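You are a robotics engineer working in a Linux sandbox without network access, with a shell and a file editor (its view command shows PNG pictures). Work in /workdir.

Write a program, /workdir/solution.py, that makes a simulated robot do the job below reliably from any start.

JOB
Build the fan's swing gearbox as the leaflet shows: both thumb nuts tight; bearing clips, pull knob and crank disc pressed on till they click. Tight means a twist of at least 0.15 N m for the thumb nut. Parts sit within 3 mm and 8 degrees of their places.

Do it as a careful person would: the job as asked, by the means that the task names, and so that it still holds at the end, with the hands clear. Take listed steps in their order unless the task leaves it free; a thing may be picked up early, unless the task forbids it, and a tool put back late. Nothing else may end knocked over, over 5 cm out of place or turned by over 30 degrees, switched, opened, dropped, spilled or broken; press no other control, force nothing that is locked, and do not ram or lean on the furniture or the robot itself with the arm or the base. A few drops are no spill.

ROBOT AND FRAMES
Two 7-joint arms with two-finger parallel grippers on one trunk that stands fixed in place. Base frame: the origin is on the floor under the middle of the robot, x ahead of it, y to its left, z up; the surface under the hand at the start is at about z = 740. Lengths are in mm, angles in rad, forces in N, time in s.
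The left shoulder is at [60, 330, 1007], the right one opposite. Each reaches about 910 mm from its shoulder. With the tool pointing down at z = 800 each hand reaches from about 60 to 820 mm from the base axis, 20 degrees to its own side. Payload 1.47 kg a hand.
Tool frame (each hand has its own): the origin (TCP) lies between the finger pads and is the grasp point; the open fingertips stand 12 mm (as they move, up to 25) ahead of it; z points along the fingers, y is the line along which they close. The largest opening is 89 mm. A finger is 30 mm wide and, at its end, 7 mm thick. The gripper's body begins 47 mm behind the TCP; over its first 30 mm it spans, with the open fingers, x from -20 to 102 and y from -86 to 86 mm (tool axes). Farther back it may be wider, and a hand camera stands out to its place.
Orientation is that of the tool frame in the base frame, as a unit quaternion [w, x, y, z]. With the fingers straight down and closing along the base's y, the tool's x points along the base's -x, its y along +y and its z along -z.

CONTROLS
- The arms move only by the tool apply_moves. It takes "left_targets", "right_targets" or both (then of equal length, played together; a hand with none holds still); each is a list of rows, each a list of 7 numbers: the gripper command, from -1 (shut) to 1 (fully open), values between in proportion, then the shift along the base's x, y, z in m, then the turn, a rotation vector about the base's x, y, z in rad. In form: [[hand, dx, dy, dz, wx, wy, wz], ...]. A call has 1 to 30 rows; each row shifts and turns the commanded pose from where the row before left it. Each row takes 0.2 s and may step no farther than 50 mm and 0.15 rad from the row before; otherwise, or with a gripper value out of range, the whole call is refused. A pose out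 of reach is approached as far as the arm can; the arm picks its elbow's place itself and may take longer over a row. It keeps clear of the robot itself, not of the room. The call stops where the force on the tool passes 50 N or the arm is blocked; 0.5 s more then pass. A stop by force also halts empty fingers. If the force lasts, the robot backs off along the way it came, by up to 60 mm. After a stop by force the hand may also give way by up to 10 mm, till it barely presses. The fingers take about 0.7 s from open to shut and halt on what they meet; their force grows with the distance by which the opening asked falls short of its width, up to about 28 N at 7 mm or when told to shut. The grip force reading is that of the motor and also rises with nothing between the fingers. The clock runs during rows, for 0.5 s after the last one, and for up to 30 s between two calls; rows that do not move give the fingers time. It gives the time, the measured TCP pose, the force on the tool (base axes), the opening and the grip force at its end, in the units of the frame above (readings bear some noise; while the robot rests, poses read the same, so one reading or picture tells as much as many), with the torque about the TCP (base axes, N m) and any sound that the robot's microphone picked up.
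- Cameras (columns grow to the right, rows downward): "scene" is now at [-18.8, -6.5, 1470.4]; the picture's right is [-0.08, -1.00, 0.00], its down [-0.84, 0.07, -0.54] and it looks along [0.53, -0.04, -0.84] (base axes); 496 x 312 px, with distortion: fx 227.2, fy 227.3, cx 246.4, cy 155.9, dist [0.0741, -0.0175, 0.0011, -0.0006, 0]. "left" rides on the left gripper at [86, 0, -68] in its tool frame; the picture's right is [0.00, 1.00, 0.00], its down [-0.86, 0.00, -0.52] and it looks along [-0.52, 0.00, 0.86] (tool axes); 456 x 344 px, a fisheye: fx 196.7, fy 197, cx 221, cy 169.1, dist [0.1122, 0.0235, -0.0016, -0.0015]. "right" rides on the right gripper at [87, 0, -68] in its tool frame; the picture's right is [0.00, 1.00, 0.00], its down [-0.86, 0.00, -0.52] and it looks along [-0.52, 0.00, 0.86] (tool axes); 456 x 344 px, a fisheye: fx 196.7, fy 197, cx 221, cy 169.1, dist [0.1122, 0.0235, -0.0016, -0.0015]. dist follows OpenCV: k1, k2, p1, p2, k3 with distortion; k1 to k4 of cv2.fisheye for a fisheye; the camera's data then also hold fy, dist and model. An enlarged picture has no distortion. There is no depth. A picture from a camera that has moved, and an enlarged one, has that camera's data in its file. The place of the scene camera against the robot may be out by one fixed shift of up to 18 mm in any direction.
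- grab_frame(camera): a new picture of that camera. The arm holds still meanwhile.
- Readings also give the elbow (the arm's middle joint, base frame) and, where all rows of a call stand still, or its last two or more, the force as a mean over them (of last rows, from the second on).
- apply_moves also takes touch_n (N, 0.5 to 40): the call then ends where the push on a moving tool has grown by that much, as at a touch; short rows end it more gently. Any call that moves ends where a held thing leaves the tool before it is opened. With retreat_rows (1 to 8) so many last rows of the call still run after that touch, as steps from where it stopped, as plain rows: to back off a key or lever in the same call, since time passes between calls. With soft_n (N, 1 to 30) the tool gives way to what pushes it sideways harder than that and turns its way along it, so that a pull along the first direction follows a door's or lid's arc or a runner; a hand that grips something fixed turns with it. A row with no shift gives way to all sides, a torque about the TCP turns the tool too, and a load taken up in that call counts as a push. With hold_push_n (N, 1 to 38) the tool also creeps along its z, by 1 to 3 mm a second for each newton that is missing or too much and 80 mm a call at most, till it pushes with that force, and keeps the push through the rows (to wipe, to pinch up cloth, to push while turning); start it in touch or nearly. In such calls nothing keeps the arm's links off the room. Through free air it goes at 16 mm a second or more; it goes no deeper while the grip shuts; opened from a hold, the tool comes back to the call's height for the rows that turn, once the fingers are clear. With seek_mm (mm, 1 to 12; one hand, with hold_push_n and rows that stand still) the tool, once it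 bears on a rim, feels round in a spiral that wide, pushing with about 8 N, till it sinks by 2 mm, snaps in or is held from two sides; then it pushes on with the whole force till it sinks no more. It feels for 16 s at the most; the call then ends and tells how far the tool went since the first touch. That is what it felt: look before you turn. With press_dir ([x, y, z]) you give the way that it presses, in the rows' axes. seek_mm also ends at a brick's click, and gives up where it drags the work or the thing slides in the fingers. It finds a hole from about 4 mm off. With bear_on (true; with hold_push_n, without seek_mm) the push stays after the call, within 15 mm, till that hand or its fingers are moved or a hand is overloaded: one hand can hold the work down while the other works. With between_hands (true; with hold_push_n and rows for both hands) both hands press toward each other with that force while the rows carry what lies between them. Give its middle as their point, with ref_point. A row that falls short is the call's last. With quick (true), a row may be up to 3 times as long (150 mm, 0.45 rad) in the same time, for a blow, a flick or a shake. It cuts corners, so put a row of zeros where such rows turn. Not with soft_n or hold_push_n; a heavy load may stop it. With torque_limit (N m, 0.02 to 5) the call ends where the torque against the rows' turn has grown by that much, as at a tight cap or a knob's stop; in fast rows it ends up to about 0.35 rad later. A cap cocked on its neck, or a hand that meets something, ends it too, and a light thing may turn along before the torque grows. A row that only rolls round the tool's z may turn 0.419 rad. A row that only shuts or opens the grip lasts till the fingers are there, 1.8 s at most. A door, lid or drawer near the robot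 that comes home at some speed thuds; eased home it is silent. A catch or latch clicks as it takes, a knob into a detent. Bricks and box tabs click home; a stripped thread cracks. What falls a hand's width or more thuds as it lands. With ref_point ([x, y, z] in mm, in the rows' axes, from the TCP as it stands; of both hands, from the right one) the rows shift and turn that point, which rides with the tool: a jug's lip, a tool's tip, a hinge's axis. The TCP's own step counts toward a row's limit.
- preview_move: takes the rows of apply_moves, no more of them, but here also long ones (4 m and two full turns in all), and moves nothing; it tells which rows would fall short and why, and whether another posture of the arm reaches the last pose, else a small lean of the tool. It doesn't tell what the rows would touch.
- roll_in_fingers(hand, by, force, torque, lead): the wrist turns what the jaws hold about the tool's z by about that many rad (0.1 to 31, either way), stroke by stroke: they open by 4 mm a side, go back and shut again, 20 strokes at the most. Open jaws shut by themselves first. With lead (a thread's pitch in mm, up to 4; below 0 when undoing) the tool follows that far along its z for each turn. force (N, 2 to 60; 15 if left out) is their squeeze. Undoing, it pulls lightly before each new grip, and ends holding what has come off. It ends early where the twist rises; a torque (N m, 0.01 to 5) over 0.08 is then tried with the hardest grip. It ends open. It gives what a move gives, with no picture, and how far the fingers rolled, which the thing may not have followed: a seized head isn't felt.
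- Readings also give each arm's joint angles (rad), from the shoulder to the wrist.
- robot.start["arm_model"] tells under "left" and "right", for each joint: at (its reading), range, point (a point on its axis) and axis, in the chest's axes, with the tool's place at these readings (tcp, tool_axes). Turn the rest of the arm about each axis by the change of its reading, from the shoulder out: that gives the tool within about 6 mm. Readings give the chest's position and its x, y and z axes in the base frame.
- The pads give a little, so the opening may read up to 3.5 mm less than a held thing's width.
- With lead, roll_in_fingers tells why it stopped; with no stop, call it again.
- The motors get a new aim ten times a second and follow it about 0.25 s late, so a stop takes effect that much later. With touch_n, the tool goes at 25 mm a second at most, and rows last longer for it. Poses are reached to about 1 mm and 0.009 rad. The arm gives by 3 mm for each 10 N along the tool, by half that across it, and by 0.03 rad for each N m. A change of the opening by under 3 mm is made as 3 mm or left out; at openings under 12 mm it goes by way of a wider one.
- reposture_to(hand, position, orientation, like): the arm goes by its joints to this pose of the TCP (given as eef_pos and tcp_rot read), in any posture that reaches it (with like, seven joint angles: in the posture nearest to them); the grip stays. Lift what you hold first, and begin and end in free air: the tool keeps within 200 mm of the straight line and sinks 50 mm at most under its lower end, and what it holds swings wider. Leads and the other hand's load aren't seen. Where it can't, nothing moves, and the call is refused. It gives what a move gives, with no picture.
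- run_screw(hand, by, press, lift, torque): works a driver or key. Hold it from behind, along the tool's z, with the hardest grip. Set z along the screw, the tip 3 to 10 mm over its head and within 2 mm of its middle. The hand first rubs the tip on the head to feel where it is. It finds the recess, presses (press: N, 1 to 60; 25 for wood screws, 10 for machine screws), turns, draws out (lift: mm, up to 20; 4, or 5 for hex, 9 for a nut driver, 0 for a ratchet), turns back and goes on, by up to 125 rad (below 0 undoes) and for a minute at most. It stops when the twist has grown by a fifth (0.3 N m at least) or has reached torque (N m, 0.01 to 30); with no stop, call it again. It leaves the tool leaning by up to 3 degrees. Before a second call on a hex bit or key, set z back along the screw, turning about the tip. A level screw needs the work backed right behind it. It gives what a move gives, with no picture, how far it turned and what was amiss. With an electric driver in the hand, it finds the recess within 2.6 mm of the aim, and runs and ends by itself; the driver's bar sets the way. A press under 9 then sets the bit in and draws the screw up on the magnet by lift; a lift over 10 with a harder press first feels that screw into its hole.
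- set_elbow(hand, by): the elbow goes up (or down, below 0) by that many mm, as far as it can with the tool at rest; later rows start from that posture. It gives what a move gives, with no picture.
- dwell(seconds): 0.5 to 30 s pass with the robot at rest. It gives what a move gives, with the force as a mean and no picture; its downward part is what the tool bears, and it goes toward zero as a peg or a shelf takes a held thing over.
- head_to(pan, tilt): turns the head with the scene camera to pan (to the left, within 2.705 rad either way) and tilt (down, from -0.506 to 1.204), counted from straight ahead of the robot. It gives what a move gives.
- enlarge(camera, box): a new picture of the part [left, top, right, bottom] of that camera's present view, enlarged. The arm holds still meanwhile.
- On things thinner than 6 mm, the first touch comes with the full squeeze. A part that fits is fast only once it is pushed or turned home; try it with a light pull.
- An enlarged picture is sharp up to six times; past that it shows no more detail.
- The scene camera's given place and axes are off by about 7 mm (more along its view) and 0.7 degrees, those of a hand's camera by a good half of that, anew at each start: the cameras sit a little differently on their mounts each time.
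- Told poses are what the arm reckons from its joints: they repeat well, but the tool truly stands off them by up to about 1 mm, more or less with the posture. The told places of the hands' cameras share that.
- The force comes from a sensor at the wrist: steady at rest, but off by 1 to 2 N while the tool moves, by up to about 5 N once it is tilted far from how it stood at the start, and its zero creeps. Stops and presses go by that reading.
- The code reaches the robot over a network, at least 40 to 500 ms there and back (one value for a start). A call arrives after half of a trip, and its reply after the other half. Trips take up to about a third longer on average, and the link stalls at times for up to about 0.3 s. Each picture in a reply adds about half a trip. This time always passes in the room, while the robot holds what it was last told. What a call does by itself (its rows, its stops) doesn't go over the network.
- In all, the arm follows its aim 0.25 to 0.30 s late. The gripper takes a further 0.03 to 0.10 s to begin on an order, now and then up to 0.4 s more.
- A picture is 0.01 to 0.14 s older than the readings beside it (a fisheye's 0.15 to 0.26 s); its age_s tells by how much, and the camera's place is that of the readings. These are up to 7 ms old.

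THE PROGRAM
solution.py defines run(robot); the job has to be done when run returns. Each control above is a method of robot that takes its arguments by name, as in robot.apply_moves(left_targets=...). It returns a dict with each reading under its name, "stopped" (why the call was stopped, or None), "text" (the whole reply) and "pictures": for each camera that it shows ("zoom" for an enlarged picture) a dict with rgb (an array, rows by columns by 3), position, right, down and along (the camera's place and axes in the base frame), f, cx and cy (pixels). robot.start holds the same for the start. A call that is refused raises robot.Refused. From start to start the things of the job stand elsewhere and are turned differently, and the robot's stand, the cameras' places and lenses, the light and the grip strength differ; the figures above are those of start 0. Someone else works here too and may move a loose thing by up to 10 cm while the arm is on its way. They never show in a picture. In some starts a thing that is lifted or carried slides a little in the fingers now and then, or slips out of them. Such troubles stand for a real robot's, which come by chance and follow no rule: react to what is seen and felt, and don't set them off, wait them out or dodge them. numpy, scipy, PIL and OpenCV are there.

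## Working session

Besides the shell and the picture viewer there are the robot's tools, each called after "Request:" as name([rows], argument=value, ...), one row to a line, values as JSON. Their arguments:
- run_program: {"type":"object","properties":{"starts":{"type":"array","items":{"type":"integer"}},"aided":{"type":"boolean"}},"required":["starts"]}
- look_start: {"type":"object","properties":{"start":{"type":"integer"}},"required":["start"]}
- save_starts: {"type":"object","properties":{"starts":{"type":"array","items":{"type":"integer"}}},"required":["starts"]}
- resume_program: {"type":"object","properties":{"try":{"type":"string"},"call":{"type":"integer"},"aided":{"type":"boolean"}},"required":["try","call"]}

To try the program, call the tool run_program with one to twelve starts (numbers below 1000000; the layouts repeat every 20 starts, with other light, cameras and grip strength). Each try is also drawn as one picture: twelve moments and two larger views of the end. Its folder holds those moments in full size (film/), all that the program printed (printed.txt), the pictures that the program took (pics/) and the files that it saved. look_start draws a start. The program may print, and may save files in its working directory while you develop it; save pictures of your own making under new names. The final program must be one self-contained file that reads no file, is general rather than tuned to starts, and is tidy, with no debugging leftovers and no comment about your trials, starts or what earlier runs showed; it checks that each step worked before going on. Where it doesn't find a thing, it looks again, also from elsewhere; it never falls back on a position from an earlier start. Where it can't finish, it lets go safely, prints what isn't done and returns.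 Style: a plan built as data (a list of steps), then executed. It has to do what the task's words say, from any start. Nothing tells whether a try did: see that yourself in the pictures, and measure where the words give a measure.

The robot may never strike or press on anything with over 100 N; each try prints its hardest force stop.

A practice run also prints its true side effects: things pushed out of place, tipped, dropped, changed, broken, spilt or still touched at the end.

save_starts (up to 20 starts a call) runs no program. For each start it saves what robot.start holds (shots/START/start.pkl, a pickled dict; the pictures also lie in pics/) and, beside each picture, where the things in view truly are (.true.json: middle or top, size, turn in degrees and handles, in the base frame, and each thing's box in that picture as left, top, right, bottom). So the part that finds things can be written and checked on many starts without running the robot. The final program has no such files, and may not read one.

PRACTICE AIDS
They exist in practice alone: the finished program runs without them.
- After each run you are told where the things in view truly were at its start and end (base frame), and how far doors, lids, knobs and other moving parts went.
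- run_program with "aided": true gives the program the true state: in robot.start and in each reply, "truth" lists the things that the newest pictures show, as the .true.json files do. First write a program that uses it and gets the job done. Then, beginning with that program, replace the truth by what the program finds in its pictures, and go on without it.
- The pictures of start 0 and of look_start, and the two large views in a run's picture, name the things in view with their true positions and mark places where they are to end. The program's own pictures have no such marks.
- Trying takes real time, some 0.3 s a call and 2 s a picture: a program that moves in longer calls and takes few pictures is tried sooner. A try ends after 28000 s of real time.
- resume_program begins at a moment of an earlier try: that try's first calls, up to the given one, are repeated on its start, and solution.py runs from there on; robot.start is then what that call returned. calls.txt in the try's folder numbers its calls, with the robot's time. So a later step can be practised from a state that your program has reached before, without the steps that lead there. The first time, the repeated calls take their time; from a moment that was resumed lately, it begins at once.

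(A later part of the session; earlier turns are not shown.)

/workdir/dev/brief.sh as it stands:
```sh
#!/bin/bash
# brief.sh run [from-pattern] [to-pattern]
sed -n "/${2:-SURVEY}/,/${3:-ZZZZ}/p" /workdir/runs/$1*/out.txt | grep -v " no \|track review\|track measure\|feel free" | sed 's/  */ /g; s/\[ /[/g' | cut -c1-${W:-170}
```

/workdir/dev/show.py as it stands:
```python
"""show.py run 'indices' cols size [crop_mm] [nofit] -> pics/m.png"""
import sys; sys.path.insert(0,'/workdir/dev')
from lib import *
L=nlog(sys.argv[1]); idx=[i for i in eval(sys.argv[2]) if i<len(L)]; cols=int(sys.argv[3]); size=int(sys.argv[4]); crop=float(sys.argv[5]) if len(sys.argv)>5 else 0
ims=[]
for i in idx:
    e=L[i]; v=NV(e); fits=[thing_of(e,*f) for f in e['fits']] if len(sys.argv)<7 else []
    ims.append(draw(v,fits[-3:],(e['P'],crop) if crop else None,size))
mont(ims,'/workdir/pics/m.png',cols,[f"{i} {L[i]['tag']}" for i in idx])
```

```bash
cd /workdir; dev/brief.sh 024_start111 "STEP put on the first" | grep -v locate | head -90
```

```text
 412 c195 v70 STEP put on the first bearing clip real 465 cpu 112
 412 c195 v70 grasp bearing clip 4.34 left w19 o33 pitch -30 tip [-11.4 0. 2.6] tool [501.1 62.6 776.4] yaw -84 tilt 60 0.6s
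 416 c198 v71 track glance bearing clip at [499.3 80.5 752.5] lean 90 yaw -84.5 err [0.3 -0.5 0.5] ev [0.68 0.74 128.49] moved [0.11 -0.32 -0. ]
 424 c201 v72 track glance bearing clip at [499.5 80.6 752.1] lean 90 yaw -84.0 err [0.5 -0.4 0.1] ev [0.75 0.52 121.67] moved [0.15 0.09 -0.37]
 426 c203 v72 opening 18.5 asked 11.6
 434 c206 v73 load [0.3 -0.1 0.6] pitch 0.2 [0.82 0.54 103.24] err [0.2 -0.1 -0.4] | slid [-3.9 -0.1 5.5] pitch 8.6 [0.75 0.65 117.28] 0.8s
 434 c206 v73 goal [481.1 46.1 788.4] yaw 180 tilt -30 lean 0 0.0s
 440 c208 v74 track glance gearbox at [436.7 -0.1 774.7] lean 0 yaw -90.1 err ? ev [0.72 0.97 2259.9 ] moved [-0.15 0.04 -0.07]
 443 c210 v75 load [-0.2 -0. -0.3] pitch 0.1 [0.84 0.91 102.62] err [-0.5 -0.3 0.1] | slid [-2.9 -0. 2. ] pitch -1.0 [0.82 0.92 110.56] 0.6s
 448 c213 v76 track glance gearbox at [437.1 -0. 774.4] lean 0 yaw -90.1 err ? ev [0.62 0.54 1698.21] moved [0.39 0.03 -0.27]
 448 c214 v77 load [0.1 -0. 0.2] pitch -0.1 [0.84 0.91 104.3 ] err [-0.6 -0.3 0.1] | slid [-2.2 -0.1 2.2] pitch -0.8 [0.8 0.89 110.21] 1.1s
 451 c216 v77 feel TOUCH part [-46.6 18.9 21.7] low 15.8 miss [-0.1 0.2 3. ] F [-0.5 0.5 0.4]
 463 c223 v79 MEASURE bearing clip True miss [0.1 0. 1.1] ang 1.1 ev [0.74 0.9 224.09] err [0. -1. -0.7]
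 463 c223 v79 STEP press the first bearing clip home real 516 cpu 114
 474 c228 v80 track glance gearbox at [436.9 0.2 774.5] lean 0 yaw -90.1 err ? ev [0.78 0.98 2080.63] moved [0.11 0.47 -0.08]
 476 c230 v81 track glance gearbox at [436.9 -0.1 774.4] lean 0 yaw -90.2 err ? ev [0.67 0.66 2241.95] moved [-0.03 -0.33 -0.13]
 483 c235 v81 feel TOUCH tips [-46.3 18.7 28.1] miss [-0.3 -0.1 5. ] F [-0.5 -0.7 -0.1]
 486 c237 v81 force [-5.3 2.8 12.2] tips [-45.9 19.1 27.9]
 487 c238 v81 force [-6.2 4. 19.5] tips [-45.7 19.2 28. ]
 488 c239 v81 force [-7. 3.7 24.5] tips [-45.7 19.3 27.8]
 490 c240 v81 HEARD heard: snap
 490 c240 v81 force [-7.9 5.5 29.4] tips [-45.8 18.8 26.9]
 493 c242 v81 set_elbow
 498 c247 v83 MEASURE bearing clip True miss [0. -0. 0.6] ang 0.5 ev [0.76 0.82 191.37] err [0.6 0.1 0.4]
 498 c247 v83 STEP put on the second bearing clip real 559 cpu 116
 498 c247 v83 grasp bearing clip 4.88 right w19 o33 pitch -30 tip [-12.2 0. 1. ] tool [280.3 117.4 777.2] yaw 16 tilt 60 0.3s
 525 c257 v84 track glance bearing clip at [263.9 114.3 752.5] lean 90 yaw 16.4 err [-0.1 1.3 0.5] ev [0.65 0.8 127.62] moved [-0.33 1.55 -0.01]
 532 c260 v85 track glance bearing clip at [263.9 114. 751.8] lean 90 yaw 16.1 err [-0.1 1. -0.2] ev [0.64 0.65 122.42] moved [-0.03 -0.31 -0.65]
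 535 c262 v85 opening 18.5 asked 11.6
 542 c265 v86 load [0.1 0.2 0.3] pitch 0.2 [0.8 0.59 99.78] err [-0.6 1. -0.4] | slid [-4.5 0.1 6.5] pitch 14.4 [0.72 0.83 94.75] 0.9s
 542 c265 v86 goal [394.1 46.1 786.1] yaw -0 tilt -30 lean 0 0.0s
 550 c269 v87 track glance gearbox at [437.6 0.7 774.2] lean 0 yaw -90.3 err ? ev [0.74 0.96 2274.76] moved [0.1 0.94 0.02]
 553 c271 v88 load [-0.2 0.2 0. ] pitch 0.6 [0.43 0.25 104.07] err [0.8 0.8 1.6] | slid [-2.8 -0. 6.7] pitch 13.6 [0.79 0.78 112.4 ] 0.6s
 558 c274 v89 track glance gearbox at [438. 0.8 774. ] lean 0 yaw -90.7 err ? ev [0.61 0.41 1592.29] moved [0.46 0.07 -0.19]
 558 c275 v90 load [0.8 0.1 1.2] pitch -1.4 [0.72 0.58 103.56] err [0.9 0.7 0. ] | slid [-3.3 -0.1 7.1] pitch 11.8 [0.8 0.79 110.22] 1.0s
 561 c277 v90 feel TOUCH part [-46.6 -19.4 22.6] low 16.7 miss [-0.5 0.2 3.9] F [-0.6 -0.6 0.5]
 573 c284 v92 MEASURE bearing clip True miss [-0.1 0.5 1.2] ang 0.6 ev [0.75 0.87 221.96] err [0.3 0.4 -0.9]
 573 c284 v92 STEP press the second bearing clip home real 633 cpu 118
 578 c287 v93 track glance gearbox at [437.2 0.8 774.2] lean 0 yaw -90.3 err ? ev [0.74 0.96 2287.23] moved [-0.27 0.11 -0.02]
 580 c289 v94 track glance gearbox at [437.1 0.7 774.4] lean 0 yaw -90.4 err ? ev [0.68 0.74 2045.45] moved [-0.1 -0.16 0.23]
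 585 c292 v94 feel TOUCH tips [-47. -19. 28.3] miss [0. 0.6 5.3] F [0.2 -0.3 0.7]
 588 c294 v94 force [-3.6 -4.4 11.8] tips [-47.3 -18.6 28.1]
 589 c295 v94 force [-4.4 -5. 17.9] tips [-47.3 -18.5 27.9]
 590 c296 v94 HEARD heard: snap
 590 c296 v94 force [-5.1 -5.6 21.7] tips [-47.3 -19. 27. ]
 594 c298 v94 set_elbow
 599 c303 v96 MEASURE bearing clip True miss [0. 0.1 0.2] ang 1.0 ev [0.7 0.84 159.26] err [0. 0.4 0.3]
 599 c303 v96 STEP put in the brass axle real 668 cpu 119
 599 c303 v96 grasp short brass axle 0.71 left w6 o20 pitch -0 tip [0. 0. 18.5] tool [512.2 170.9 791.1] yaw 89 tilt 0 1.0s
 624 c313 v97 track glance short brass axle at [511.9 171.2 765. ] lean 0 yaw 88.8 err [-0.1 0.2 0. ] ev [0.86 0.71 48.87] moved [-0.34 0.26 -0. ]
 628 c316 v98 track glance short brass axle at [512.5 171.1 764.8] lean 0 yaw 88.8 err [0.5 0.1 -0.2] ev [0.76 0.9 67.25] moved [0.6 -0.09 -0.2 ]
 632 c318 v98 opening 6.0 asked 0
 635 c321 v99 load [0. 0.1 0. ] pitch 0.0 [0.67 0.81 47. ] err [0.1 0.5 0.1] | slid [-7.1 -0. 7.3] pitch 5.4 [0.54 0.87 57.21] 0.7s
 635 c321 v99 goal [437.7 2.5 793.7] yaw 60 tilt -0 lean 0 0.0s
 640 c325 v100 track glance gearbox at [437.3 -0.3 774.5] lean 0 yaw -90.3 err ? ev [0.76 0.97 2097.34] moved [-0.26 -1.17 0. ]
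 643 c327 v101 load [0.1 0.1 0.1] pitch 0.1 [0.69 0.72 47.85] err [0.2 0.2 -0.8] | slid [-8.7 -0.1 8.6] pitch 9.0 [0.58 0.68 55.1 ] 0.6s
 647 c330 v102 track glance gearbox at [437.7 0.2 773.7] lean 0 yaw -90.4 err ? ev [0.63 0.71 1787.89] moved [0.41 0.45 -0.74]
 647 c331 v103 load [-0.2 0.3 -0.3] pitch -0.0 [0.68 0.55 60.15] err [0.2 0.3 -0. ] | slid [-7.9 0.2 2.6] pitch 29.9 [0.49 0.46 64.08] 1.1s
 651 c333 v103 feel TOUCH part [-1.6 -0.1 19.7] low 2.7 miss [-0.1 -0.1 3.2] F [-0.4 -0.4 0.3]
 661 c340 v105 MEASURE short brass axle True miss [0.1 0.1 -0.2] ang 0.3 ev [0.82 0.77 125.67] err [-0.4 0.5 -0.3]
 661 c340 v105 STEP put in the first steel axle real 735 cpu 122
 661 c340 v105 grasp long steel axle 0.63 left w6 o20 pitch -0 tip [0. 0. 36.5] tool [512.2 214.8 809.1] yaw 90 tilt 0 0.9s
 667 c343 v106 track glance long steel axle at [512. 215.1 775. ] lean 0 yaw 90.0 err [-0. 0.1 -0. ] ev [0.77 0.53 60.54] moved [-0.24 0.25 0. ]
 670 c346 v107 track glance long steel axle at [512.3 215.1 775. ] lean 0 yaw 90.0 err [0.3 0.1 -0. ] ev [0.81 0.43 93.86] moved [0.29 -0.03 -0.03]
 674 c348 v107 opening 6.0 asked 0
 680 c353 v108 load [0.1 0.3 0.2] pitch 0.3 [0.67 0.26 84.44] err [-0.3 0.2 -0.3] | slid [-8. 0.3 5.7] pitch 11.7 [0.65 0.19 89.4 ] 0.6s
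 680 c353 v108 goal [438.3 24.5 810.9] yaw 105 tilt -0 lean 0 0.0s
 683 c355 v109 track glance gearbox at [437.2 -0. 774.5] lean 0 yaw -90.3 err ? ev [0.79 0.97 1981.12] moved [-0.36 0.03 -0.01]
 686 c357 v110 load [0.1 0.1 0.3] pitch 0.1 [0.67 -0.27 84.49] err [-0.5 0.1 -0.7] | slid [-8. 0. -3.3] pitch -11.5 [0.36 -0.03 73.62] 0.7s
 690 c360 v111 track glance gearbox at [437.8 0.2 774.4] lean 0 yaw -90.4 err ? ev [0.74 0.96 1627.05] moved [0.66 0.26 -0.09]
 690 c361 v112 load [-0.2 -0.4 -0.3] pitch 0.3 [0.66 0.24 68. ] err [0. -0.1 -0.4] | slid [-8.3 -0.3 -9.9] pitch 31.3 [0.62 0.14 51.44] 1.0s
 694 c363 v112 feel TOUCH part [-25.4 0.1 29.1] low 2.1 miss [0.2 0.1 2.6] F [-0.5 -0.2 0.6]
 703 c370 v114 MEASURE long steel axle True miss [-0.2 0.1 0.2] ang 0.1 ev [0.66 0.04 171.12] err [-0.4 -0.8 0.4]
 703 c370 v114 STEP put in the second steel axle real 787 cpu 124
 703 c370 v114 grasp long steel axle 0.63 left w6 o20 pitch -0 tip [0. 0. 36.5] tool [512.2 258.8 809.1] yaw -65 tilt 0 0.1s
 713 c375 v115 track glance long steel axle at [512.8 259. 775. ] lean 0 yaw -65.0 err [0.8 0. 0. ] ev [0.76 0.56 59.07] moved [0.54 0.2 0. ]
 717 c378 v116 track glance long steel axle at [512.3 259.1 774.6] lean 0 yaw -65.0 err [0.3 0.1 -0.4] ev [0.78 0.32 91.73] moved [-0.51 0.04 -0.39]
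 720 c380 v116 opening 6.0 asked 0
 724 c383 v117 load [-0.2 0.4 -0. ] pitch -0.1 [0.67 0.19 84.68] err [0.1 0.2 0.1] | slid [-9.6 0.2 9.2] pitch 7.7 [0.67 0.19 87.9 ] 0.6s
 724 c383 v117 goal [436.9 -26. 811.1] yaw -90 tilt 0 lean 0 0.0s
 727 c384 v117 STOPPED apply_moves stopped in row 9 (left hand): the held thing left the tool; the commanded pose is now the measured one
 727 c384 v117 PRINT Trying to put in the second steel axle: the long steel axle slipped from the fingers.
 759 c409 v126 grasp long steel axle 8.85 left w6 o20 pitch 60 tip [4. 0. 41.6] tool [478.2 103.8 776.3] yaw 77 tilt -30 1.4s
 759 c409 v126 grasp long steel axle none 0.0s
 772 c415 v127 track glance long steel axle at [483.5 130.3 750.9] lean 90 yaw 77.0 err [-0.5 0.3 -0.1] ev [0.56 0.49 141.69] moved [-0.66 0.28 -0. ]
 779 c418 v128 track glance long steel axle at [480.3 132.7 751. ] lean 90 yaw 75.9 err [88.3 -22.3 -0. ] ev [0.12 0. 84.55] moved [-3.2 2.33 0.02]
 779 c418 v128 PRINT Trying to put in the second steel axle: the long steel axle is not where it was.
 812 c439 v137 grasp long steel axle 7.42 left w6 o20 pitch 60 tip [4.5 0. 36.7] tool [386.7 133.4 776.8] yaw 76 tilt -30 1.1s
 812 c439 v137 grasp long steel axle none 0.1s
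 816 c441 v138 track glance long steel axle at [392. 154.7 750.9] lean 90 yaw 76.1 err [-0. -0.3 -0.1] ev [0.47 0.63 141.7 ] moved [0.11 -0.05 -0. ]
```

```bash
cd /workdir; for s in 111 103 106 110 100 114; do echo == $s; dev/brief.sh 024_start$s | grep "PRINT\|STOPPED\|CRASH\|MEASURE.*False\|HEARD\|SURVEY" | sed 's/Trying to//; s/; the commanded.*//; s/board \[.*//' | cut -c1-150; done
```

```text
== 111
 355 c159 v61 SURVEY missing [] 
 490 c240 v81 HEARD heard: snap
 590 c296 v94 HEARD heard: snap
 727 c384 v117 STOPPED apply_moves stopped in row 9 (left hand): the held thing left the tool
 727 c384 v117 PRINT  put in the second steel axle: the long steel axle slipped from the fingers.
 779 c418 v128 PRINT  put in the second steel axle: the long steel axle is not where it was.
 877 c472 v147 PRINT  put on the worm wheel: the white worm wheel is not where it was.
 907 c491 v150 PRINT  put on the worm wheel: the left hand does not get to its goal.
 923 c500 v152 PRINT  put on the worm wheel: the white worm wheel is not where it was.
 923 c500 v152 PRINT Stopped: 3 attempts to put on the worm wheel failed. Not done: put on the worm wheel; put on the double gear; put on the spacer; 
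== 103
 372 c167 v61 SURVEY missing [] 
 619 c302 v91 HEARD heard: snap
 686 c332 v99 PRINT  put on the second bearing clip: the gearbox is not where it was.
 691 c334 v99 HEARD heard: pop
 802 c398 v117 MEASURE bearing clip False miss [-0.1 -0.5 -1.6] ang 7.9 ev [0.39 -0. 184.89] err [7.7 -10.7 5.1]
 813 c403 v118 PRINT  put in the brass axle: the short brass axle is not where it was.
 833 c414 v122 PRINT  put in the brass axle: the short brass axle is not where it was.
1056 c566 v159 PRINT  put on the worm wheel: the white worm wheel does not go into its seat.
1070 c572 v160 STOPPED apply_moves stopped in row 26 (left hand): the held thing left the tool
1070 c572 v160 PRINT  put on the worm wheel: the white worm wheel slipped from the fingers.
1092 c584 v164 PRINT  put on the worm wheel: the white worm wheel is not where it was.
1092 c584 v164 PRINT Stopped: 3 attempts to put on the worm wheel failed. Not done: put on the worm wheel; put on the double gear; put on the spacer; 
== 106
 396 c187 v61 SURVEY missing [] 
 761 c375 v106 HEARD heard: snap
 928 c483 v136 PRINT  put on the worm wheel: the white worm wheel is not where it was.
 948 c493 v140 PRINT  put on the worm wheel: the white worm wheel is not where it was.
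 969 c504 v144 PRINT  put on the worm wheel: the white worm wheel is not where it was.
 969 c504 v144 PRINT Stopped: 3 attempts to put on the worm wheel failed. Not done: put on the worm wheel; put on the double gear; put on the spacer; 
== 110
 433 c181 v63 SURVEY missing [] 
 698 c304 v93 HEARD heard: snap
 764 c329 v99 STOPPED apply_moves stopped in row 4 (left hand): the held thing left the tool
 764 c329 v99 PRINT  put on the second bearing clip: the bearing clip slipped from the fingers.
 867 c387 v113 HEARD heard: snap
1064 c501 v143 PRINT  put on the worm wheel: the white worm wheel is not where it was.
1089 c512 v147 PRINT  put on the worm wheel: the white worm wheel is not where it was.
1115 c525 v151 PRINT  put on the worm wheel: the white worm wheel is not where it was.
1115 c525 v151 PRINT Stopped: 3 attempts to put on the worm wheel failed. Not done: put on the worm wheel; put on the double gear; put on the spacer; 
== 100
 366 c170 v61 SURVEY missing [] 
 501 c255 v77 PRINT  put on the first bearing clip: the bearing clip does not go into its seat.
 650 c335 v96 HEARD heard: snap
 705 c357 v102 HEARD heard: pop
 755 c394 v111 HEARD heard: snap
 780 c409 v114 PRINT  put in the brass axle: the short brass axle is not where it was.
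 822 c438 v120 PRINT  put in the brass axle: the left hand does not get to its goal.
 867 c462 v125 PRINT  put in the brass axle: the short brass axle is not where it was.
 867 c462 v125 PRINT Stopped: 3 attempts to put in the brass axle failed. Not done: put in the brass axle; put in the first steel axle; put in the sec
== 114
 402 c176 v65 SURVEY missing [] 
 534 c250 v81 STOPPED apply_moves stopped in row 23 (left hand): the held thing left the tool
 534 c250 v81 PRINT  put on the first bearing clip: the bearing clip slipped from the fingers.
 822 c388 v113 HEARD heard: snap
 878 c410 v119 HEARD heard: pop
 932 c448 v128 HEARD heard: snap
1109 c564 v158 PRINT  put on the worm wheel: the white worm wheel is not where it was.
1139 c578 v162 PRINT  put on the worm wheel: the white worm wheel is not where it was.
1164 c589 v166 PRINT  put on the worm wheel: the white worm wheel is not where it was.
1164 c589 v166 PRINT Stopped: 3 attempts to put on the worm wheel failed. Not done: put on the worm wheel; put on the double gear; put on the spacer; 
```

```bash
cd /workdir; dev/brief.sh 024_start100 "STEP put on the first bear" "STEP put in the brass" | grep -v "locate\|force\|track glance gearbox" | cut -c1-150; echo; dev/brief.sh 024_start103 "STEP put on the second bear" "STEP press the sec" | grep -v "locate\|force" | cut -c1-150 | head -24
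```

```text
 427 c207 v70 STEP put on the first bearing clip real 486 cpu 119
 427 c207 v70 grasp bearing clip 4.56 right w19 o33 pitch -30 tip [-10.9 0. 1.8] tool [398.5 -108.1 775.9] yaw 143 tilt 60 0.6s
 442 c215 v71 track glance bearing clip at [412.8 -118.3 752.5] lean 90 yaw -216.7 err [0.8 0.7 0.5] ev [0.56 0.33 128.39] moved [0.2 0.24 -0.01]
 449 c218 v72 track glance bearing clip at [412.6 -118.7 751.7] lean 90 yaw -216.5 err [0.6 0.3 -0.3] ev [0.6 0.67 121.92] moved [-0.16 -0.33 -0.78]
 452 c220 v72 opening 18.8 asked 11.6
 461 c225 v73 load [0.1 -0.3 0.5] pitch -0.3 [0.78 0.6 107.48] err [0.7 0.3 -0.5] | slid [-4.6 -0. 5.9] pitch 8.9 [0.62 0.83 115.16] 0.6s
 461 c225 v73 goal [529.5 -4.4 786.6] yaw -180 tilt -30 lean 0 0.0s
 471 c231 v75 load [-0.3 -0.2 -0.1] pitch -0.1 [0.82 0.89 104.1 ] err [-1. 0.4 -0. ] | slid [-3.8 -0. 3. ] pitch -1.7 [0.81 0.86 110.61] 0.7s
 478 c237 v77 load [-0.2 0.1 -0.1] pitch 0.4 [0.8 0.84 106.33] err [-0.3 0.2 -0.2] | slid [-3.5 0.3 2.9] pitch -0.7 [0.8 0.85 111.64] 1.1s
 481 c239 v77 feel TOUCH part [-45.7 18.9 24.4] low 18.5 miss [-0. -0.7 5.7] F [0.2 -0.1 0.4]
 483 c241 v77 feel TOUCH part [-46.7 19.8 24.3] low 18.3 miss [-0.4 0.3 5.5] F [0.5 0. 0.4]
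 486 c243 v77 feel TOUCH part [-46.5 18.3 24.3] low 18.4 miss [0.5 -0. 5.8] F [-0.1 0.3 0. ]
 488 c245 v77 feel TOUCH part [-45.4 18.7 24.2] low 18.2 miss [-0.2 0.5 5.5] F [0.3 0.1 0.3]
 491 c247 v77 feel TOUCH part [-47.5 19.2 24.6] low 18.6 miss [0.1 -0.3 6.1] F [0. 0.1 0.1]
 494 c249 v77 feel TOUCH part [-46.5 20.9 24.3] low 18.3 miss [-0.6 0.1 5.5] F [-0.2 0. 0.2]
 496 c251 v77 feel TOUCH part [-46.5 17. 24.4] low 18.5 miss [0.7 0.2 5.7] F [0.1 0.1 0. ]
 499 c253 v77 feel TOUCH part [-44.5 20.3 24.1] low 18.2 miss [-0.3 -0.5 5.6] F [0.3 0.1 0.2]
 501 c255 v77 feel TOUCH part [-47.6 17.3 24.2] low 18.2 miss [-0.1 -0.1 5.5] F [0.3 -0.1 -0.1]
 501 c255 v77 PRINT Trying to put on the first bearing clip: the bearing clip does not go into its seat.
 509 c258 v78 goal [380.6 -83.5 778.6] yaw 45 tilt -11 lean 19 0.3s
 521 c263 v79 load [0.2 0.3 0.2] pitch -0.0 [0.86 0.52 94.8 ] err [1.2 1.3 -1.3] | slid [-3.4 0.3 4.7] pitch 10.8 [0.78 0.86 106.79] 0.7s
 523 c264 v79 feel TOUCH part [22.4 -95.1 5.9] low -1.1 miss [-0.5 0.1 1.1] F [0.1 -0.3 0.2]
 529 c267 v79 grasp bearing clip none 0.0s
 529 c267 v79 grasp bearing clip 6.26 left w19 o33 pitch -38 tip [-11.3 0. 2. ] tool [504. 337.1 775.9] yaw 127 tilt 57 2.5s
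 543 c271 v80 track glance bearing clip at [512.8 322.4 750.8] lean 95 yaw -232.7 err [-0.2 -0.6 -1.2] ev [0.57 0.65 133.83] moved [-0.92 0.44 -0. ]
 550 c274 v81 track glance bearing clip at [513.6 321.8 750.5] lean 95 yaw -233.2 err [0.6 -1.2 -1.5] ev [0.56 0.66 120.41] moved [0.79 -0.52 -0.32]
 551 c275 v81 feel TOUCH tips [-369.7 29.1 13.9] miss [1. 0.1 -0.1] F [0.7 1. 0.2]
 553 c277 v81 opening 18.8 asked 11.6
 560 c280 v82 load [0. 0.4 0.5] pitch 2.6 [0.72 0.67 112.03] err [0.7 -1.1 -2.7] | slid [3.3 0.5 -2.8] pitch 2.3 [0.6 0.68 105.14] 0.8s
 560 c280 v82 goal [468.9 92.8 778. ] yaw 135 tilt -21 lean 19 0.4s
 569 c283 v83 load [-0. -0.4 0.2] pitch 0.8 [0.79 0.84 107.43] err [-2.4 1.2 -2.5] | slid [-2.4 -0.3 2.9] pitch 4.8 [0.79 0.86 123.82] 0.5s
 572 c284 v83 feel TOUCH part [-157.2 -35.3 5.6] low -1.5 miss [-0.5 0.1 1. ] F [-0.9 0.5 0.5]
 584 c291 v85 grasp bearing clip 1.18 left w19 o33 pitch -0 tip [6. 0. 4.9] tool [452.1 107.9 777.6] yaw 136 tilt -5 0.1s
 594 c294 v86 track glance bearing clip at [454.6 105.3 753.2] lean 5 yaw -225.7 err [-0.4 0.3 -0.8] ev [0.62 0.72 96.43] moved [0. 0.71 -0. ]
 599 c297 v87 track glance bearing clip at [454.4 104.9 752.8] lean 5 yaw -224.0 err [-0.6 -0.1 -1.2] ev [0.72 0.93 120.57] moved [-0.24 -0.42 -0.45]
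 603 c299 v87 opening 18.8 asked 11.6
 606 c302 v88 load [-0.2 -0. 0.3] pitch 2.2 [0.67 0.9 92.97] err [-0.9 0.5 -1.3] | slid [-2.7 0.2 3.2] pitch 6.1 [0.79 0.93 113.04] 0.6s
 606 c302 v88 goal [511.1 -2.9 793.7] yaw -0 tilt -2 lean 0 0.0s
 616 c308 v90 load [-0.3 -0. 0.1] pitch 1.9 [0.75 0.9 90.72] err [1.2 -1. -1.4] | slid [-2.2 0. 2.2] pitch 5.2 [0.79 0.9 93.99] 0.6s
 622 c314 v92 load [-0. 0.5 0.2] pitch 0.8 [0.74 0.93 102.09] err [1.4 -0.6 -1.8] | slid [1.5 0.3 -1.4] pitch 3.3 [0.71 0.91 93.02] 1.1s
 625 c316 v92 feel TOUCH part [-46.7 19.4 20.9] low 14.9 miss [0.2 0.3 2.2] F [-0.3 0.5 0.3]
 634 c323 v94 MEASURE bearing clip True miss [0.3 0.2 1.1] ang 0.6 ev [0.71 0.82 224.37] err [0.6 -1. -2.1]
 634 c323 v94 STEP press the first bearing clip home real 723 cpu 134
 646 c331 v96 feel TOUCH tips [-46.4 19.2 28.3] miss [0.2 0.1 5.2] F [-0.3 0.2 0.2]
 650 c335 v96 HEARD heard: snap
 654 c337 v96 set_elbow
 660 c342 v98 MEASURE bearing clip True miss [-0. -0.2 0.8] ang 0.7 ev [0.68 0.77 175.78] err [-0. -0.9 0.3]
 660 c342 v98 STEP put on the second bearing clip real 757 cpu 135
 665 c346 v100 grasp bearing clip 5.78 left w19 o33 pitch -0 tip [-4.5 0. -0.1] tool [509.8 -4.1 786.8] yaw -180 tilt 0 9.1s
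 696 c351 v101 track glance bearing clip at [505.1 -4.1 767.8] lean 0 yaw -179.5 err [0.1 -1.1 -0.2] ev [0.62 0.56 94.82] moved [-0.18 0.07 -0. ]
 701 c354 v102 track glance bearing clip at [504.6 -4.7 767.7] lean 0 yaw -179.7 err [-0.4 -1.7 -0.3] ev [0.78 0.92 76.88] moved [-0.57 -0.62 -0.14]
 704 c356 v102 opening 18.8 asked 11.6
 705 c357 v102 HEARD heard: pop
 710 c361 v103 load [0. 0.1 0.4] pitch 0.8 [0.77 0.74 88.48] err [-1.5 -0.4 -1.1] | slid [-2.6 0.2 2.9] pitch 1.2 [0.81 0.8 108.67] 0.6s
 710 c361 v103 goal [462. -4.3 788.5] yaw 0 tilt -1 lean 0 0.0s
 721 c367 v105 load [-0.3 0.2 0.6] pitch 0.7 [0.71 0.92 107.09] err [1.1 0.1 -2.1] | slid [-3.2 0.3 3.3] pitch 1.7 [0.82 0.92 110.19] 0.6s
 726 c373 v107 load [-0.4 0.1 -0.2] pitch 0.0 [0.74 0.93 106.12] err [1.3 -0.3 -1.3] | slid [-2.6 0.1 1.9] pitch -0.2 [0.78 0.93 106.89] 0.9s
 730 c375 v107 feel TOUCH part [-46.6 -19. 22.5] low 16.5 miss [-0. 0.2 3.8] F [0.3 0.2 -0.1]
 739 c382 v109 MEASURE bearing clip True miss [0.1 0. 1.1] ang 1.0 ev [0.73 0.78 223.91] err [0.4 -0.4 -0.9]
 739 c382 v109 STEP press the second bearing clip home real 856 cpu 158
 750 c390 v111 feel TOUCH tips [-45.3 -19.2 28.6] miss [-0.3 -1.1 5.6] F [-0.1 0.4 0.4]
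 755 c394 v111 HEARD heard: snap
 759 c396 v111 set_elbow
 766 c403 v113 MEASURE bearing clip True miss [-0.1 0. 0.5] ang 0.9 ev [0.72 0.8 176.34] err [-0.6 -0.4 0.4]
 766 c403 v113 STEP put in the brass axle real 893 cpu 160

 628 c309 v93 STEP put on the second bearing clip real 672 cpu 124
 638 c317 v95 grasp bearing clip 4.78 left w19 o33 pitch -0 tip [-6. 0. 2.9] tool [612. 46.7 791.3] yaw -179 tilt 0 6.1s
 668 c322 v96 track glance bearing clip at [606.2 47. 769.3] lean 0 yaw -179.5 err [0.2 -0. 1.3] ev [0.72 0.59 99.89] moved [0.27 0.35 -0. ]
 672 c325 v97 track glance bearing clip at [606.2 46.6 768.9] lean 0 yaw -179.5 err [0.2 -0.4 0.9] ev [0.83 0.9 97.1 ] moved [-0.02 -0.35 -0.43]
 676 c327 v97 opening 18.9 asked 11.6
 680 c330 v98 load [-0.1 -0.4 0.6] pitch 1.7 [0.65 0.78 106.94] err [0.3 0.2 0.3] | slid [-4.6 -0.1 5.4] pitch 6.0 [0.7 0.86 112.45] 1.0s
 680 c330 v98 goal [561.7 46.8 791.6] yaw 0 tilt -2 lean 0 0.0s
 686 c332 v99 track glance gearbox at [588.1 -4.6 774.7] lean 0 yaw -90.2 err [-75.9 -97.6 -46.3] ev [0.01 0. 2288.37] moved [0.45 -4.81 -0. ]
 686 c332 v99 PRINT Trying to put on the second bearing clip: the gearbox is not where it was.
 691 c334 v99 HEARD heard: pop
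 694 c337 v101 level_fit gearbox at [645.6 88.7 774.7] lean 0 yaw 88.2 err ? ev [0.46 0.58 2379.4 ] 8.0s
 694 c337 v101 track find_gearbox white worm wheel at [715.6 29.7 756.5] lean 0 yaw 0.0 err [0.6 0.7 0.5] ev [0.76 0.71 262.14] moved [0.74 0.61 0. ]
 694 c337 v101 track find_gearbox pull knob at [520.5 -42.3 758.4] lean 90 yaw 75.3 err [0.5 -0.3 0.4] ev [0.65 0.92 226.58] moved [3.04 -0.56 -0. ]
 694 c337 v101 track find_gearbox clutch sleeve at [683.9 -35.4 752.5] lean 0 yaw -160.0 err [0.9 0.6 0.5] ev [0.79 0.92 131.96] moved [1.02 0.09 -0. 
 694 c337 v101 track find_gearbox short brass axle at [661.8 173.1 765. ] lean 0 yaw -82.9 err [-0.2 1.1 0. ] ev [0.45 0.32 83.22] moved [-0.37 2.33 0
 694 c337 v101 goal [526.3 60.2 776.2] yaw -0 tilt -2 lean 0 0.3s
 709 c340 v102 load [-0.1 -0.2 0.3] pitch 2.5 [0.55 0.68 105.88] err [0. -0.4 1. ] | slid [-3.8 0. 4.3] pitch 8.0 [0.59 0.83 112.48] 0.9s
 712 c341 v102 feel TOUCH part [-32.9 111.7 7.3] low 1.4 miss [-0. -0.6 3.6] F [-0.9 0.4 0. ]
 721 c348 v104 grasp bearing clip 1.02 left w19 o33 pitch -0 tip [-6. 0. 3.9] tool [538.6 59.6 776.9] yaw 179 tilt 0 0.1s
 735 c351 v105 track glance bearing clip at [532.2 59.6 753.9] lean 0 yaw -180.9 err [0.2 -0.4 -0.1] ev [0.63 0.57 101.13] moved [-0.4 -0.02 -0.01]
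 741 c354 v106 track glance bearing clip at [531.9 59.5 753.4] lean 0 yaw -180.7 err [-0.1 -0.5 -0.6] ev [0.77 0.9 122.95] moved [-0.34 -0.13 -0.45]
 744 c356 v106 opening 18.2 asked 11.6
 748 c359 v107 load [-0.3 0. 0.3] pitch 1.1 [0.77 0.9 88.34] err [-0.8 -0.3 -1.4] | slid [-3.9 0.1 3.8] pitch 2.2 [0.85 0.91 94.73] 0.6s
 748 c359 v107 goal [670. 41.5 792.4] yaw 178 tilt -1 lean 0 0.0s
```

```bash
cd /workdir; python3 dev/show.py 024_start100 '[72,73,75,76,77,86,87,88,90,92,93,94]' 4 400
```

```text
(no output)
```

View /workdir/pics/m.png

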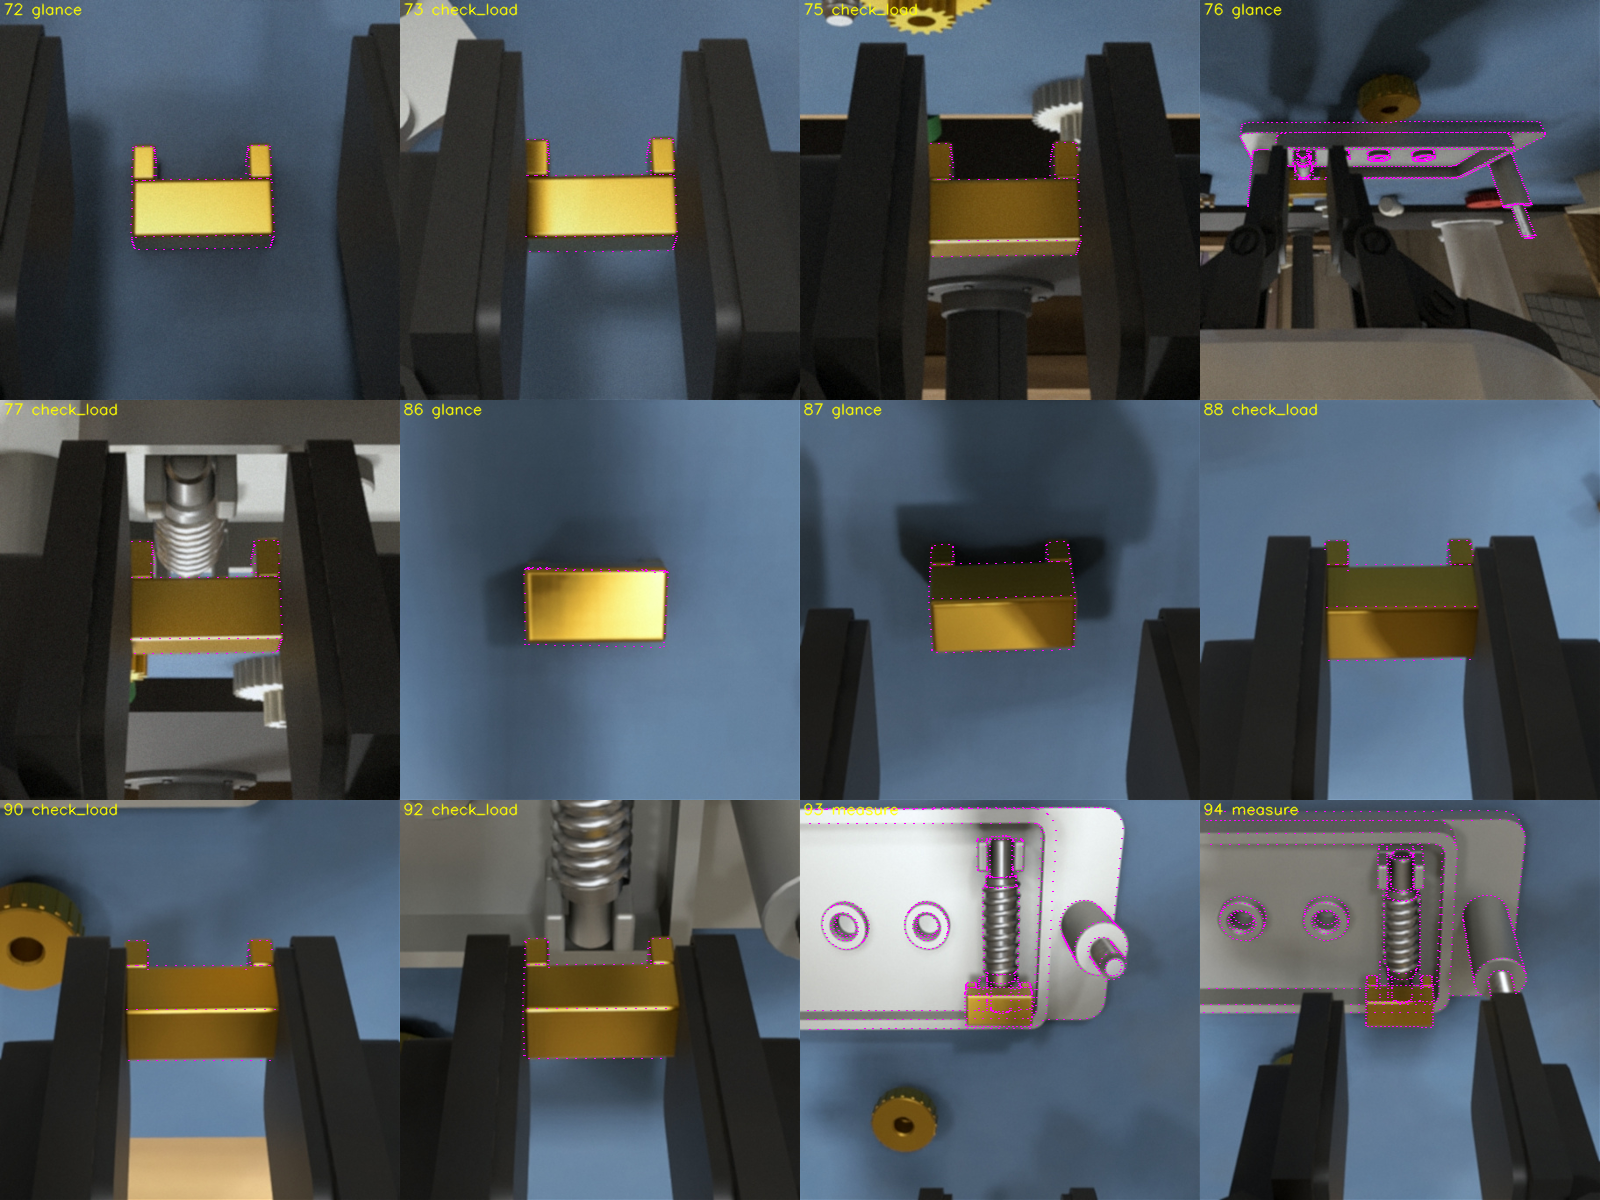

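```bash
cd /workdir; sed -n '/v74 /,/v79 /p' runs/024_start100/out.txt | grep -v TOUCH | sed 's/  */ /g' | cut -c1-170 | head -8; python3 dev/show.py 024_start100 '[74,76,77]' 3 540 0 nofit
```

```text
 468 c229 v74 track glance gearbox at [487.5 -50.2 774.3] lean 0 yaw -90.0 err ? ev [ 0.66 0.97 2278.21] moved [ 0.16 0.43 -0.19]
 471 c231 v75 load [-0.3 -0.2 -0.1] pitch -0.1 [ 0.82 0.89 104.1 ] err [-1. 0.4 -0. ] | slid [-3.8 -0. 3. ] pitch -1.7 [ 0.81 0.86 110.61] 0.7s
 478 c235 v75 feel free part [-45.4 18.4 29.9] low 23.9 miss [-0.6 -1. 0.2] F [ 0.8 -0.3 0. ]
 478 c236 v76 track glance gearbox at [487.8 -50. 774.8] lean 0 yaw -90.2 err [ 0.8 -0. 0.8] ev [ 0.55 0.6 1606.63] moved [0.33 0.14 0.54]
 478 c237 v77 load [-0.2 0.1 -0.1] pitch 0.4 [ 0.8 0.84 106.33] err [-0.3 0.2 -0.2] | slid [-3.5 0.3 2.9] pitch -0.7 [ 0.8 0.85 111.64] 1.1s
 501 c255 v77 PRINT Trying to put on the first bearing clip: the bearing clip does not go into its seat.
 509 c258 v78 track review gearbox at [487.5 -49.3 774.8] lean 0 yaw -90.1 err ? ev [ 0.54 0.8 2326.79] moved [-0.32 0.72 -0.01]
 509 c258 v78 track review yellow double gear at [418.2 13.6 759.9] lean 0 yaw -0.0 err [ 0.2 0.6 -0.1] ev [ 0.62 0.95 281.61] moved [-0.2 0.01 0. ]
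```

View /workdir/pics/m.png

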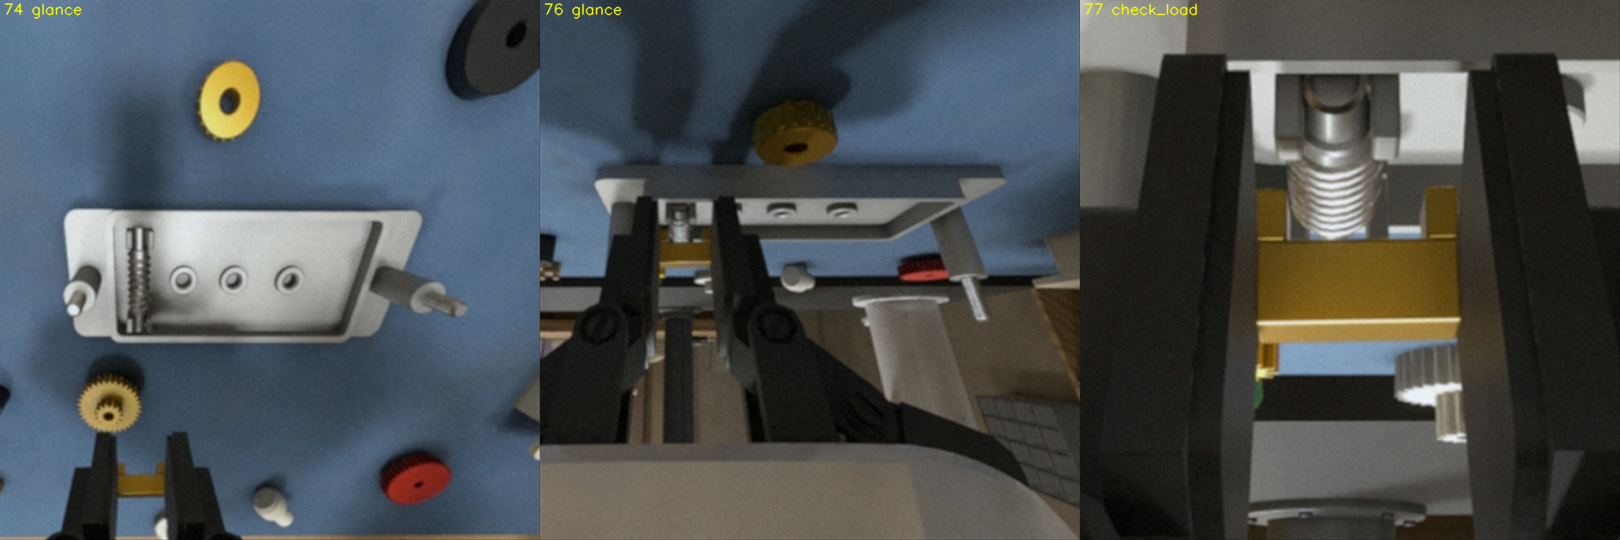

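```bash
cd /workdir; dev/brief.sh 024_start100 "STEP put in the brass" | cut -c1-150 | grep -v "locate.*no$" | head -16;  dev/brief.sh 024_start103 "STEP put in the brass" | cut -c1-150 | grep "glance\|PRINT" | head -6; dev/brief.sh 024_start111 "STEP put on the worm wheel" | cut -c1-150 | head -14; python3 dev/show.py 024_start100 '[114,119,120,124,125]' 5 320; cp pics/m.png pics/m1.png;  python3 dev/show.py 024_start111 '[146,147,127,128,138]' 5 320; python3 -c "
import cv2,numpy as np; cv2.imwrite('pics/m.png',np.vstack([cv2.imread('pics/m1.png'),cv2.imread('pics/m.png')]))"
```

```text
 766 c403 v113 STEP put in the brass axle real 893 cpu 160
 766 c403 v113 grasp short brass axle 0.71 left w6 o20 pitch -0 tip [0. 0. 18.5] tool [562.5 120.6 825.1] yaw -74 tilt 0 1.2s
 780 c409 v114 track glance short brass axle at [559.7 125.5 799. ] lean 0 yaw -74.4 err [-2.3 4.5 34. ] ev [0.36 0.25 59.41] moved [-2.83 4.9 -0. ]
 780 c409 v114 PRINT Trying to put in the brass axle: the short brass axle is not where it was.
 792 c418 v117 locate short brass axle at [562.2 120.5 765. ] lean 0 yaw -217.1 err [0.2 -0.5 -0. ] ev [0.61 0.81 101.09] merit 63 OK 0.7s
 792 c418 v117 grasp short brass axle 0.71 left w6 o20 pitch -0 tip [0. 0. 18.5] tool [562.2 120.5 791.1] yaw 143 tilt -0 1.0s
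 801 c422 v118 track glance short brass axle at [562. 120.6 765. ] lean 0 yaw -217.1 err [0. -0.4 -0. ] ev [0.83 0.7 48.47] moved [-0.14 0.08 -0. ]
 805 c425 v119 track glance short brass axle at [562. 120.2 764.7] lean 0 yaw -217.1 err [0. -0.8 -0.3] ev [0.84 0.89 65.04] moved [0. -0.39 -0.31]
 808 c427 v119 opening 6.0 asked 0
 812 c430 v120 load [0. -0.2 0.3] pitch -0.6 [0.69 0.78 47.61] err [-0.3 -1.2 -0. ] | slid [-6.9 0.1 7.7] pitch 4.2 [0.65 0.85 48.57] 0.5s
 812 c430 v120 goal [485.3 -48.9 793.9] yaw -89 tilt 1 lean 0 0.0s
 817 c432 v120 set_elbow
 819 c434 v120 set_elbow
 821 c436 v120 set_elbow
 822 c438 v120 set_elbow
 822 c438 v120 PRINT Trying to put in the brass axle: the left hand does not get to its goal.
 813 c403 v118 track glance short brass axle at [658.7 168.2 799. ] lean 0 yaw 52.1 err [-3.3 -3.8 34. ] ev [0.31 0.24 60.76] moved [-3.43 -2.58 -0. ]
 813 c403 v118 PRINT Trying to put in the brass axle: the short brass axle is not where it was.
 833 c414 v122 track glance short brass axle at [666.4 177.2 799. ] lean 0 yaw -139.7 err [4.4 5.2 34. ] ev [0.4 0.28 60.1 ] moved [4.08 3.52 -0. ]
 833 c414 v122 PRINT Trying to put in the brass axle: the short brass axle is not where it was.
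 850 c425 v126 track glance short brass axle at [662. 172.2 764.3] lean 6 yaw -131.6 err [0. 0.2 -0.7] ev [0.82 0.77 46.82] moved [-0.23 0.3 0. ]
 855 c428 v127 track glance short brass axle at [662. 172.3 764.1] lean 6 yaw -131.8 err [0. 0.3 -0.9] ev [0.79 0.86 64.86] moved [-0.01 0.14 -0.2 ]
 866 c467 v146 STEP put on the worm wheel real 958 cpu 136
 866 c467 v146 grasp white worm wheel 2.97 left w31 o45 pitch -0 tip [7.5 0. 3. ] tool [245.8 346. 775.6] yaw 150 tilt 0 2.1s
 877 c472 v147 track glance white worm wheel at [251.8 342.2 756.5] lean 0 yaw -210.0 err [-0.2 0.2 0.5] ev [0.76 0.15 291.72] moved [-0.49 -0.05 0. ]
 877 c472 v147 PRINT Trying to put on the worm wheel: the white worm wheel is not where it was.
 893 c483 v150 locate white worm wheel at [252.1 342.5 756.5] lean 0 yaw 25.4 err [0.1 0.5 0.5] ev [0.72 0.49 554.97] merit 316 OK 0.8s
 893 c483 v150 grasp white worm wheel 2.97 left w31 o45 pitch -0 tip [7.5 0. 3. ] tool [245.4 339.3 775.6] yaw -155 tilt 0 2.0s
 901 c485 v150 set_elbow
 903 c487 v150 set_elbow
 905 c489 v150 set_elbow
 907 c491 v150 set_elbow
 907 c491 v150 PRINT Trying to put on the worm wheel: the left hand does not get to its goal.
 913 c496 v151 grasp white worm wheel 2.97 left w31 o45 pitch -0 tip [7.5 0. 3. ] tool [259. 345.7 775.6] yaw 25 tilt -0 1.8s
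 923 c500 v152 track glance white worm wheel at [252.1 342.3 756.5] lean 0 yaw 25.4 err [0.1 0.3 0.5] ev [0.78 0.14 289.6 ] moved [-0.02 -0.17 0. ]
 923 c500 v152 PRINT Trying to put on the worm wheel: the white worm wheel is not where it was.
```

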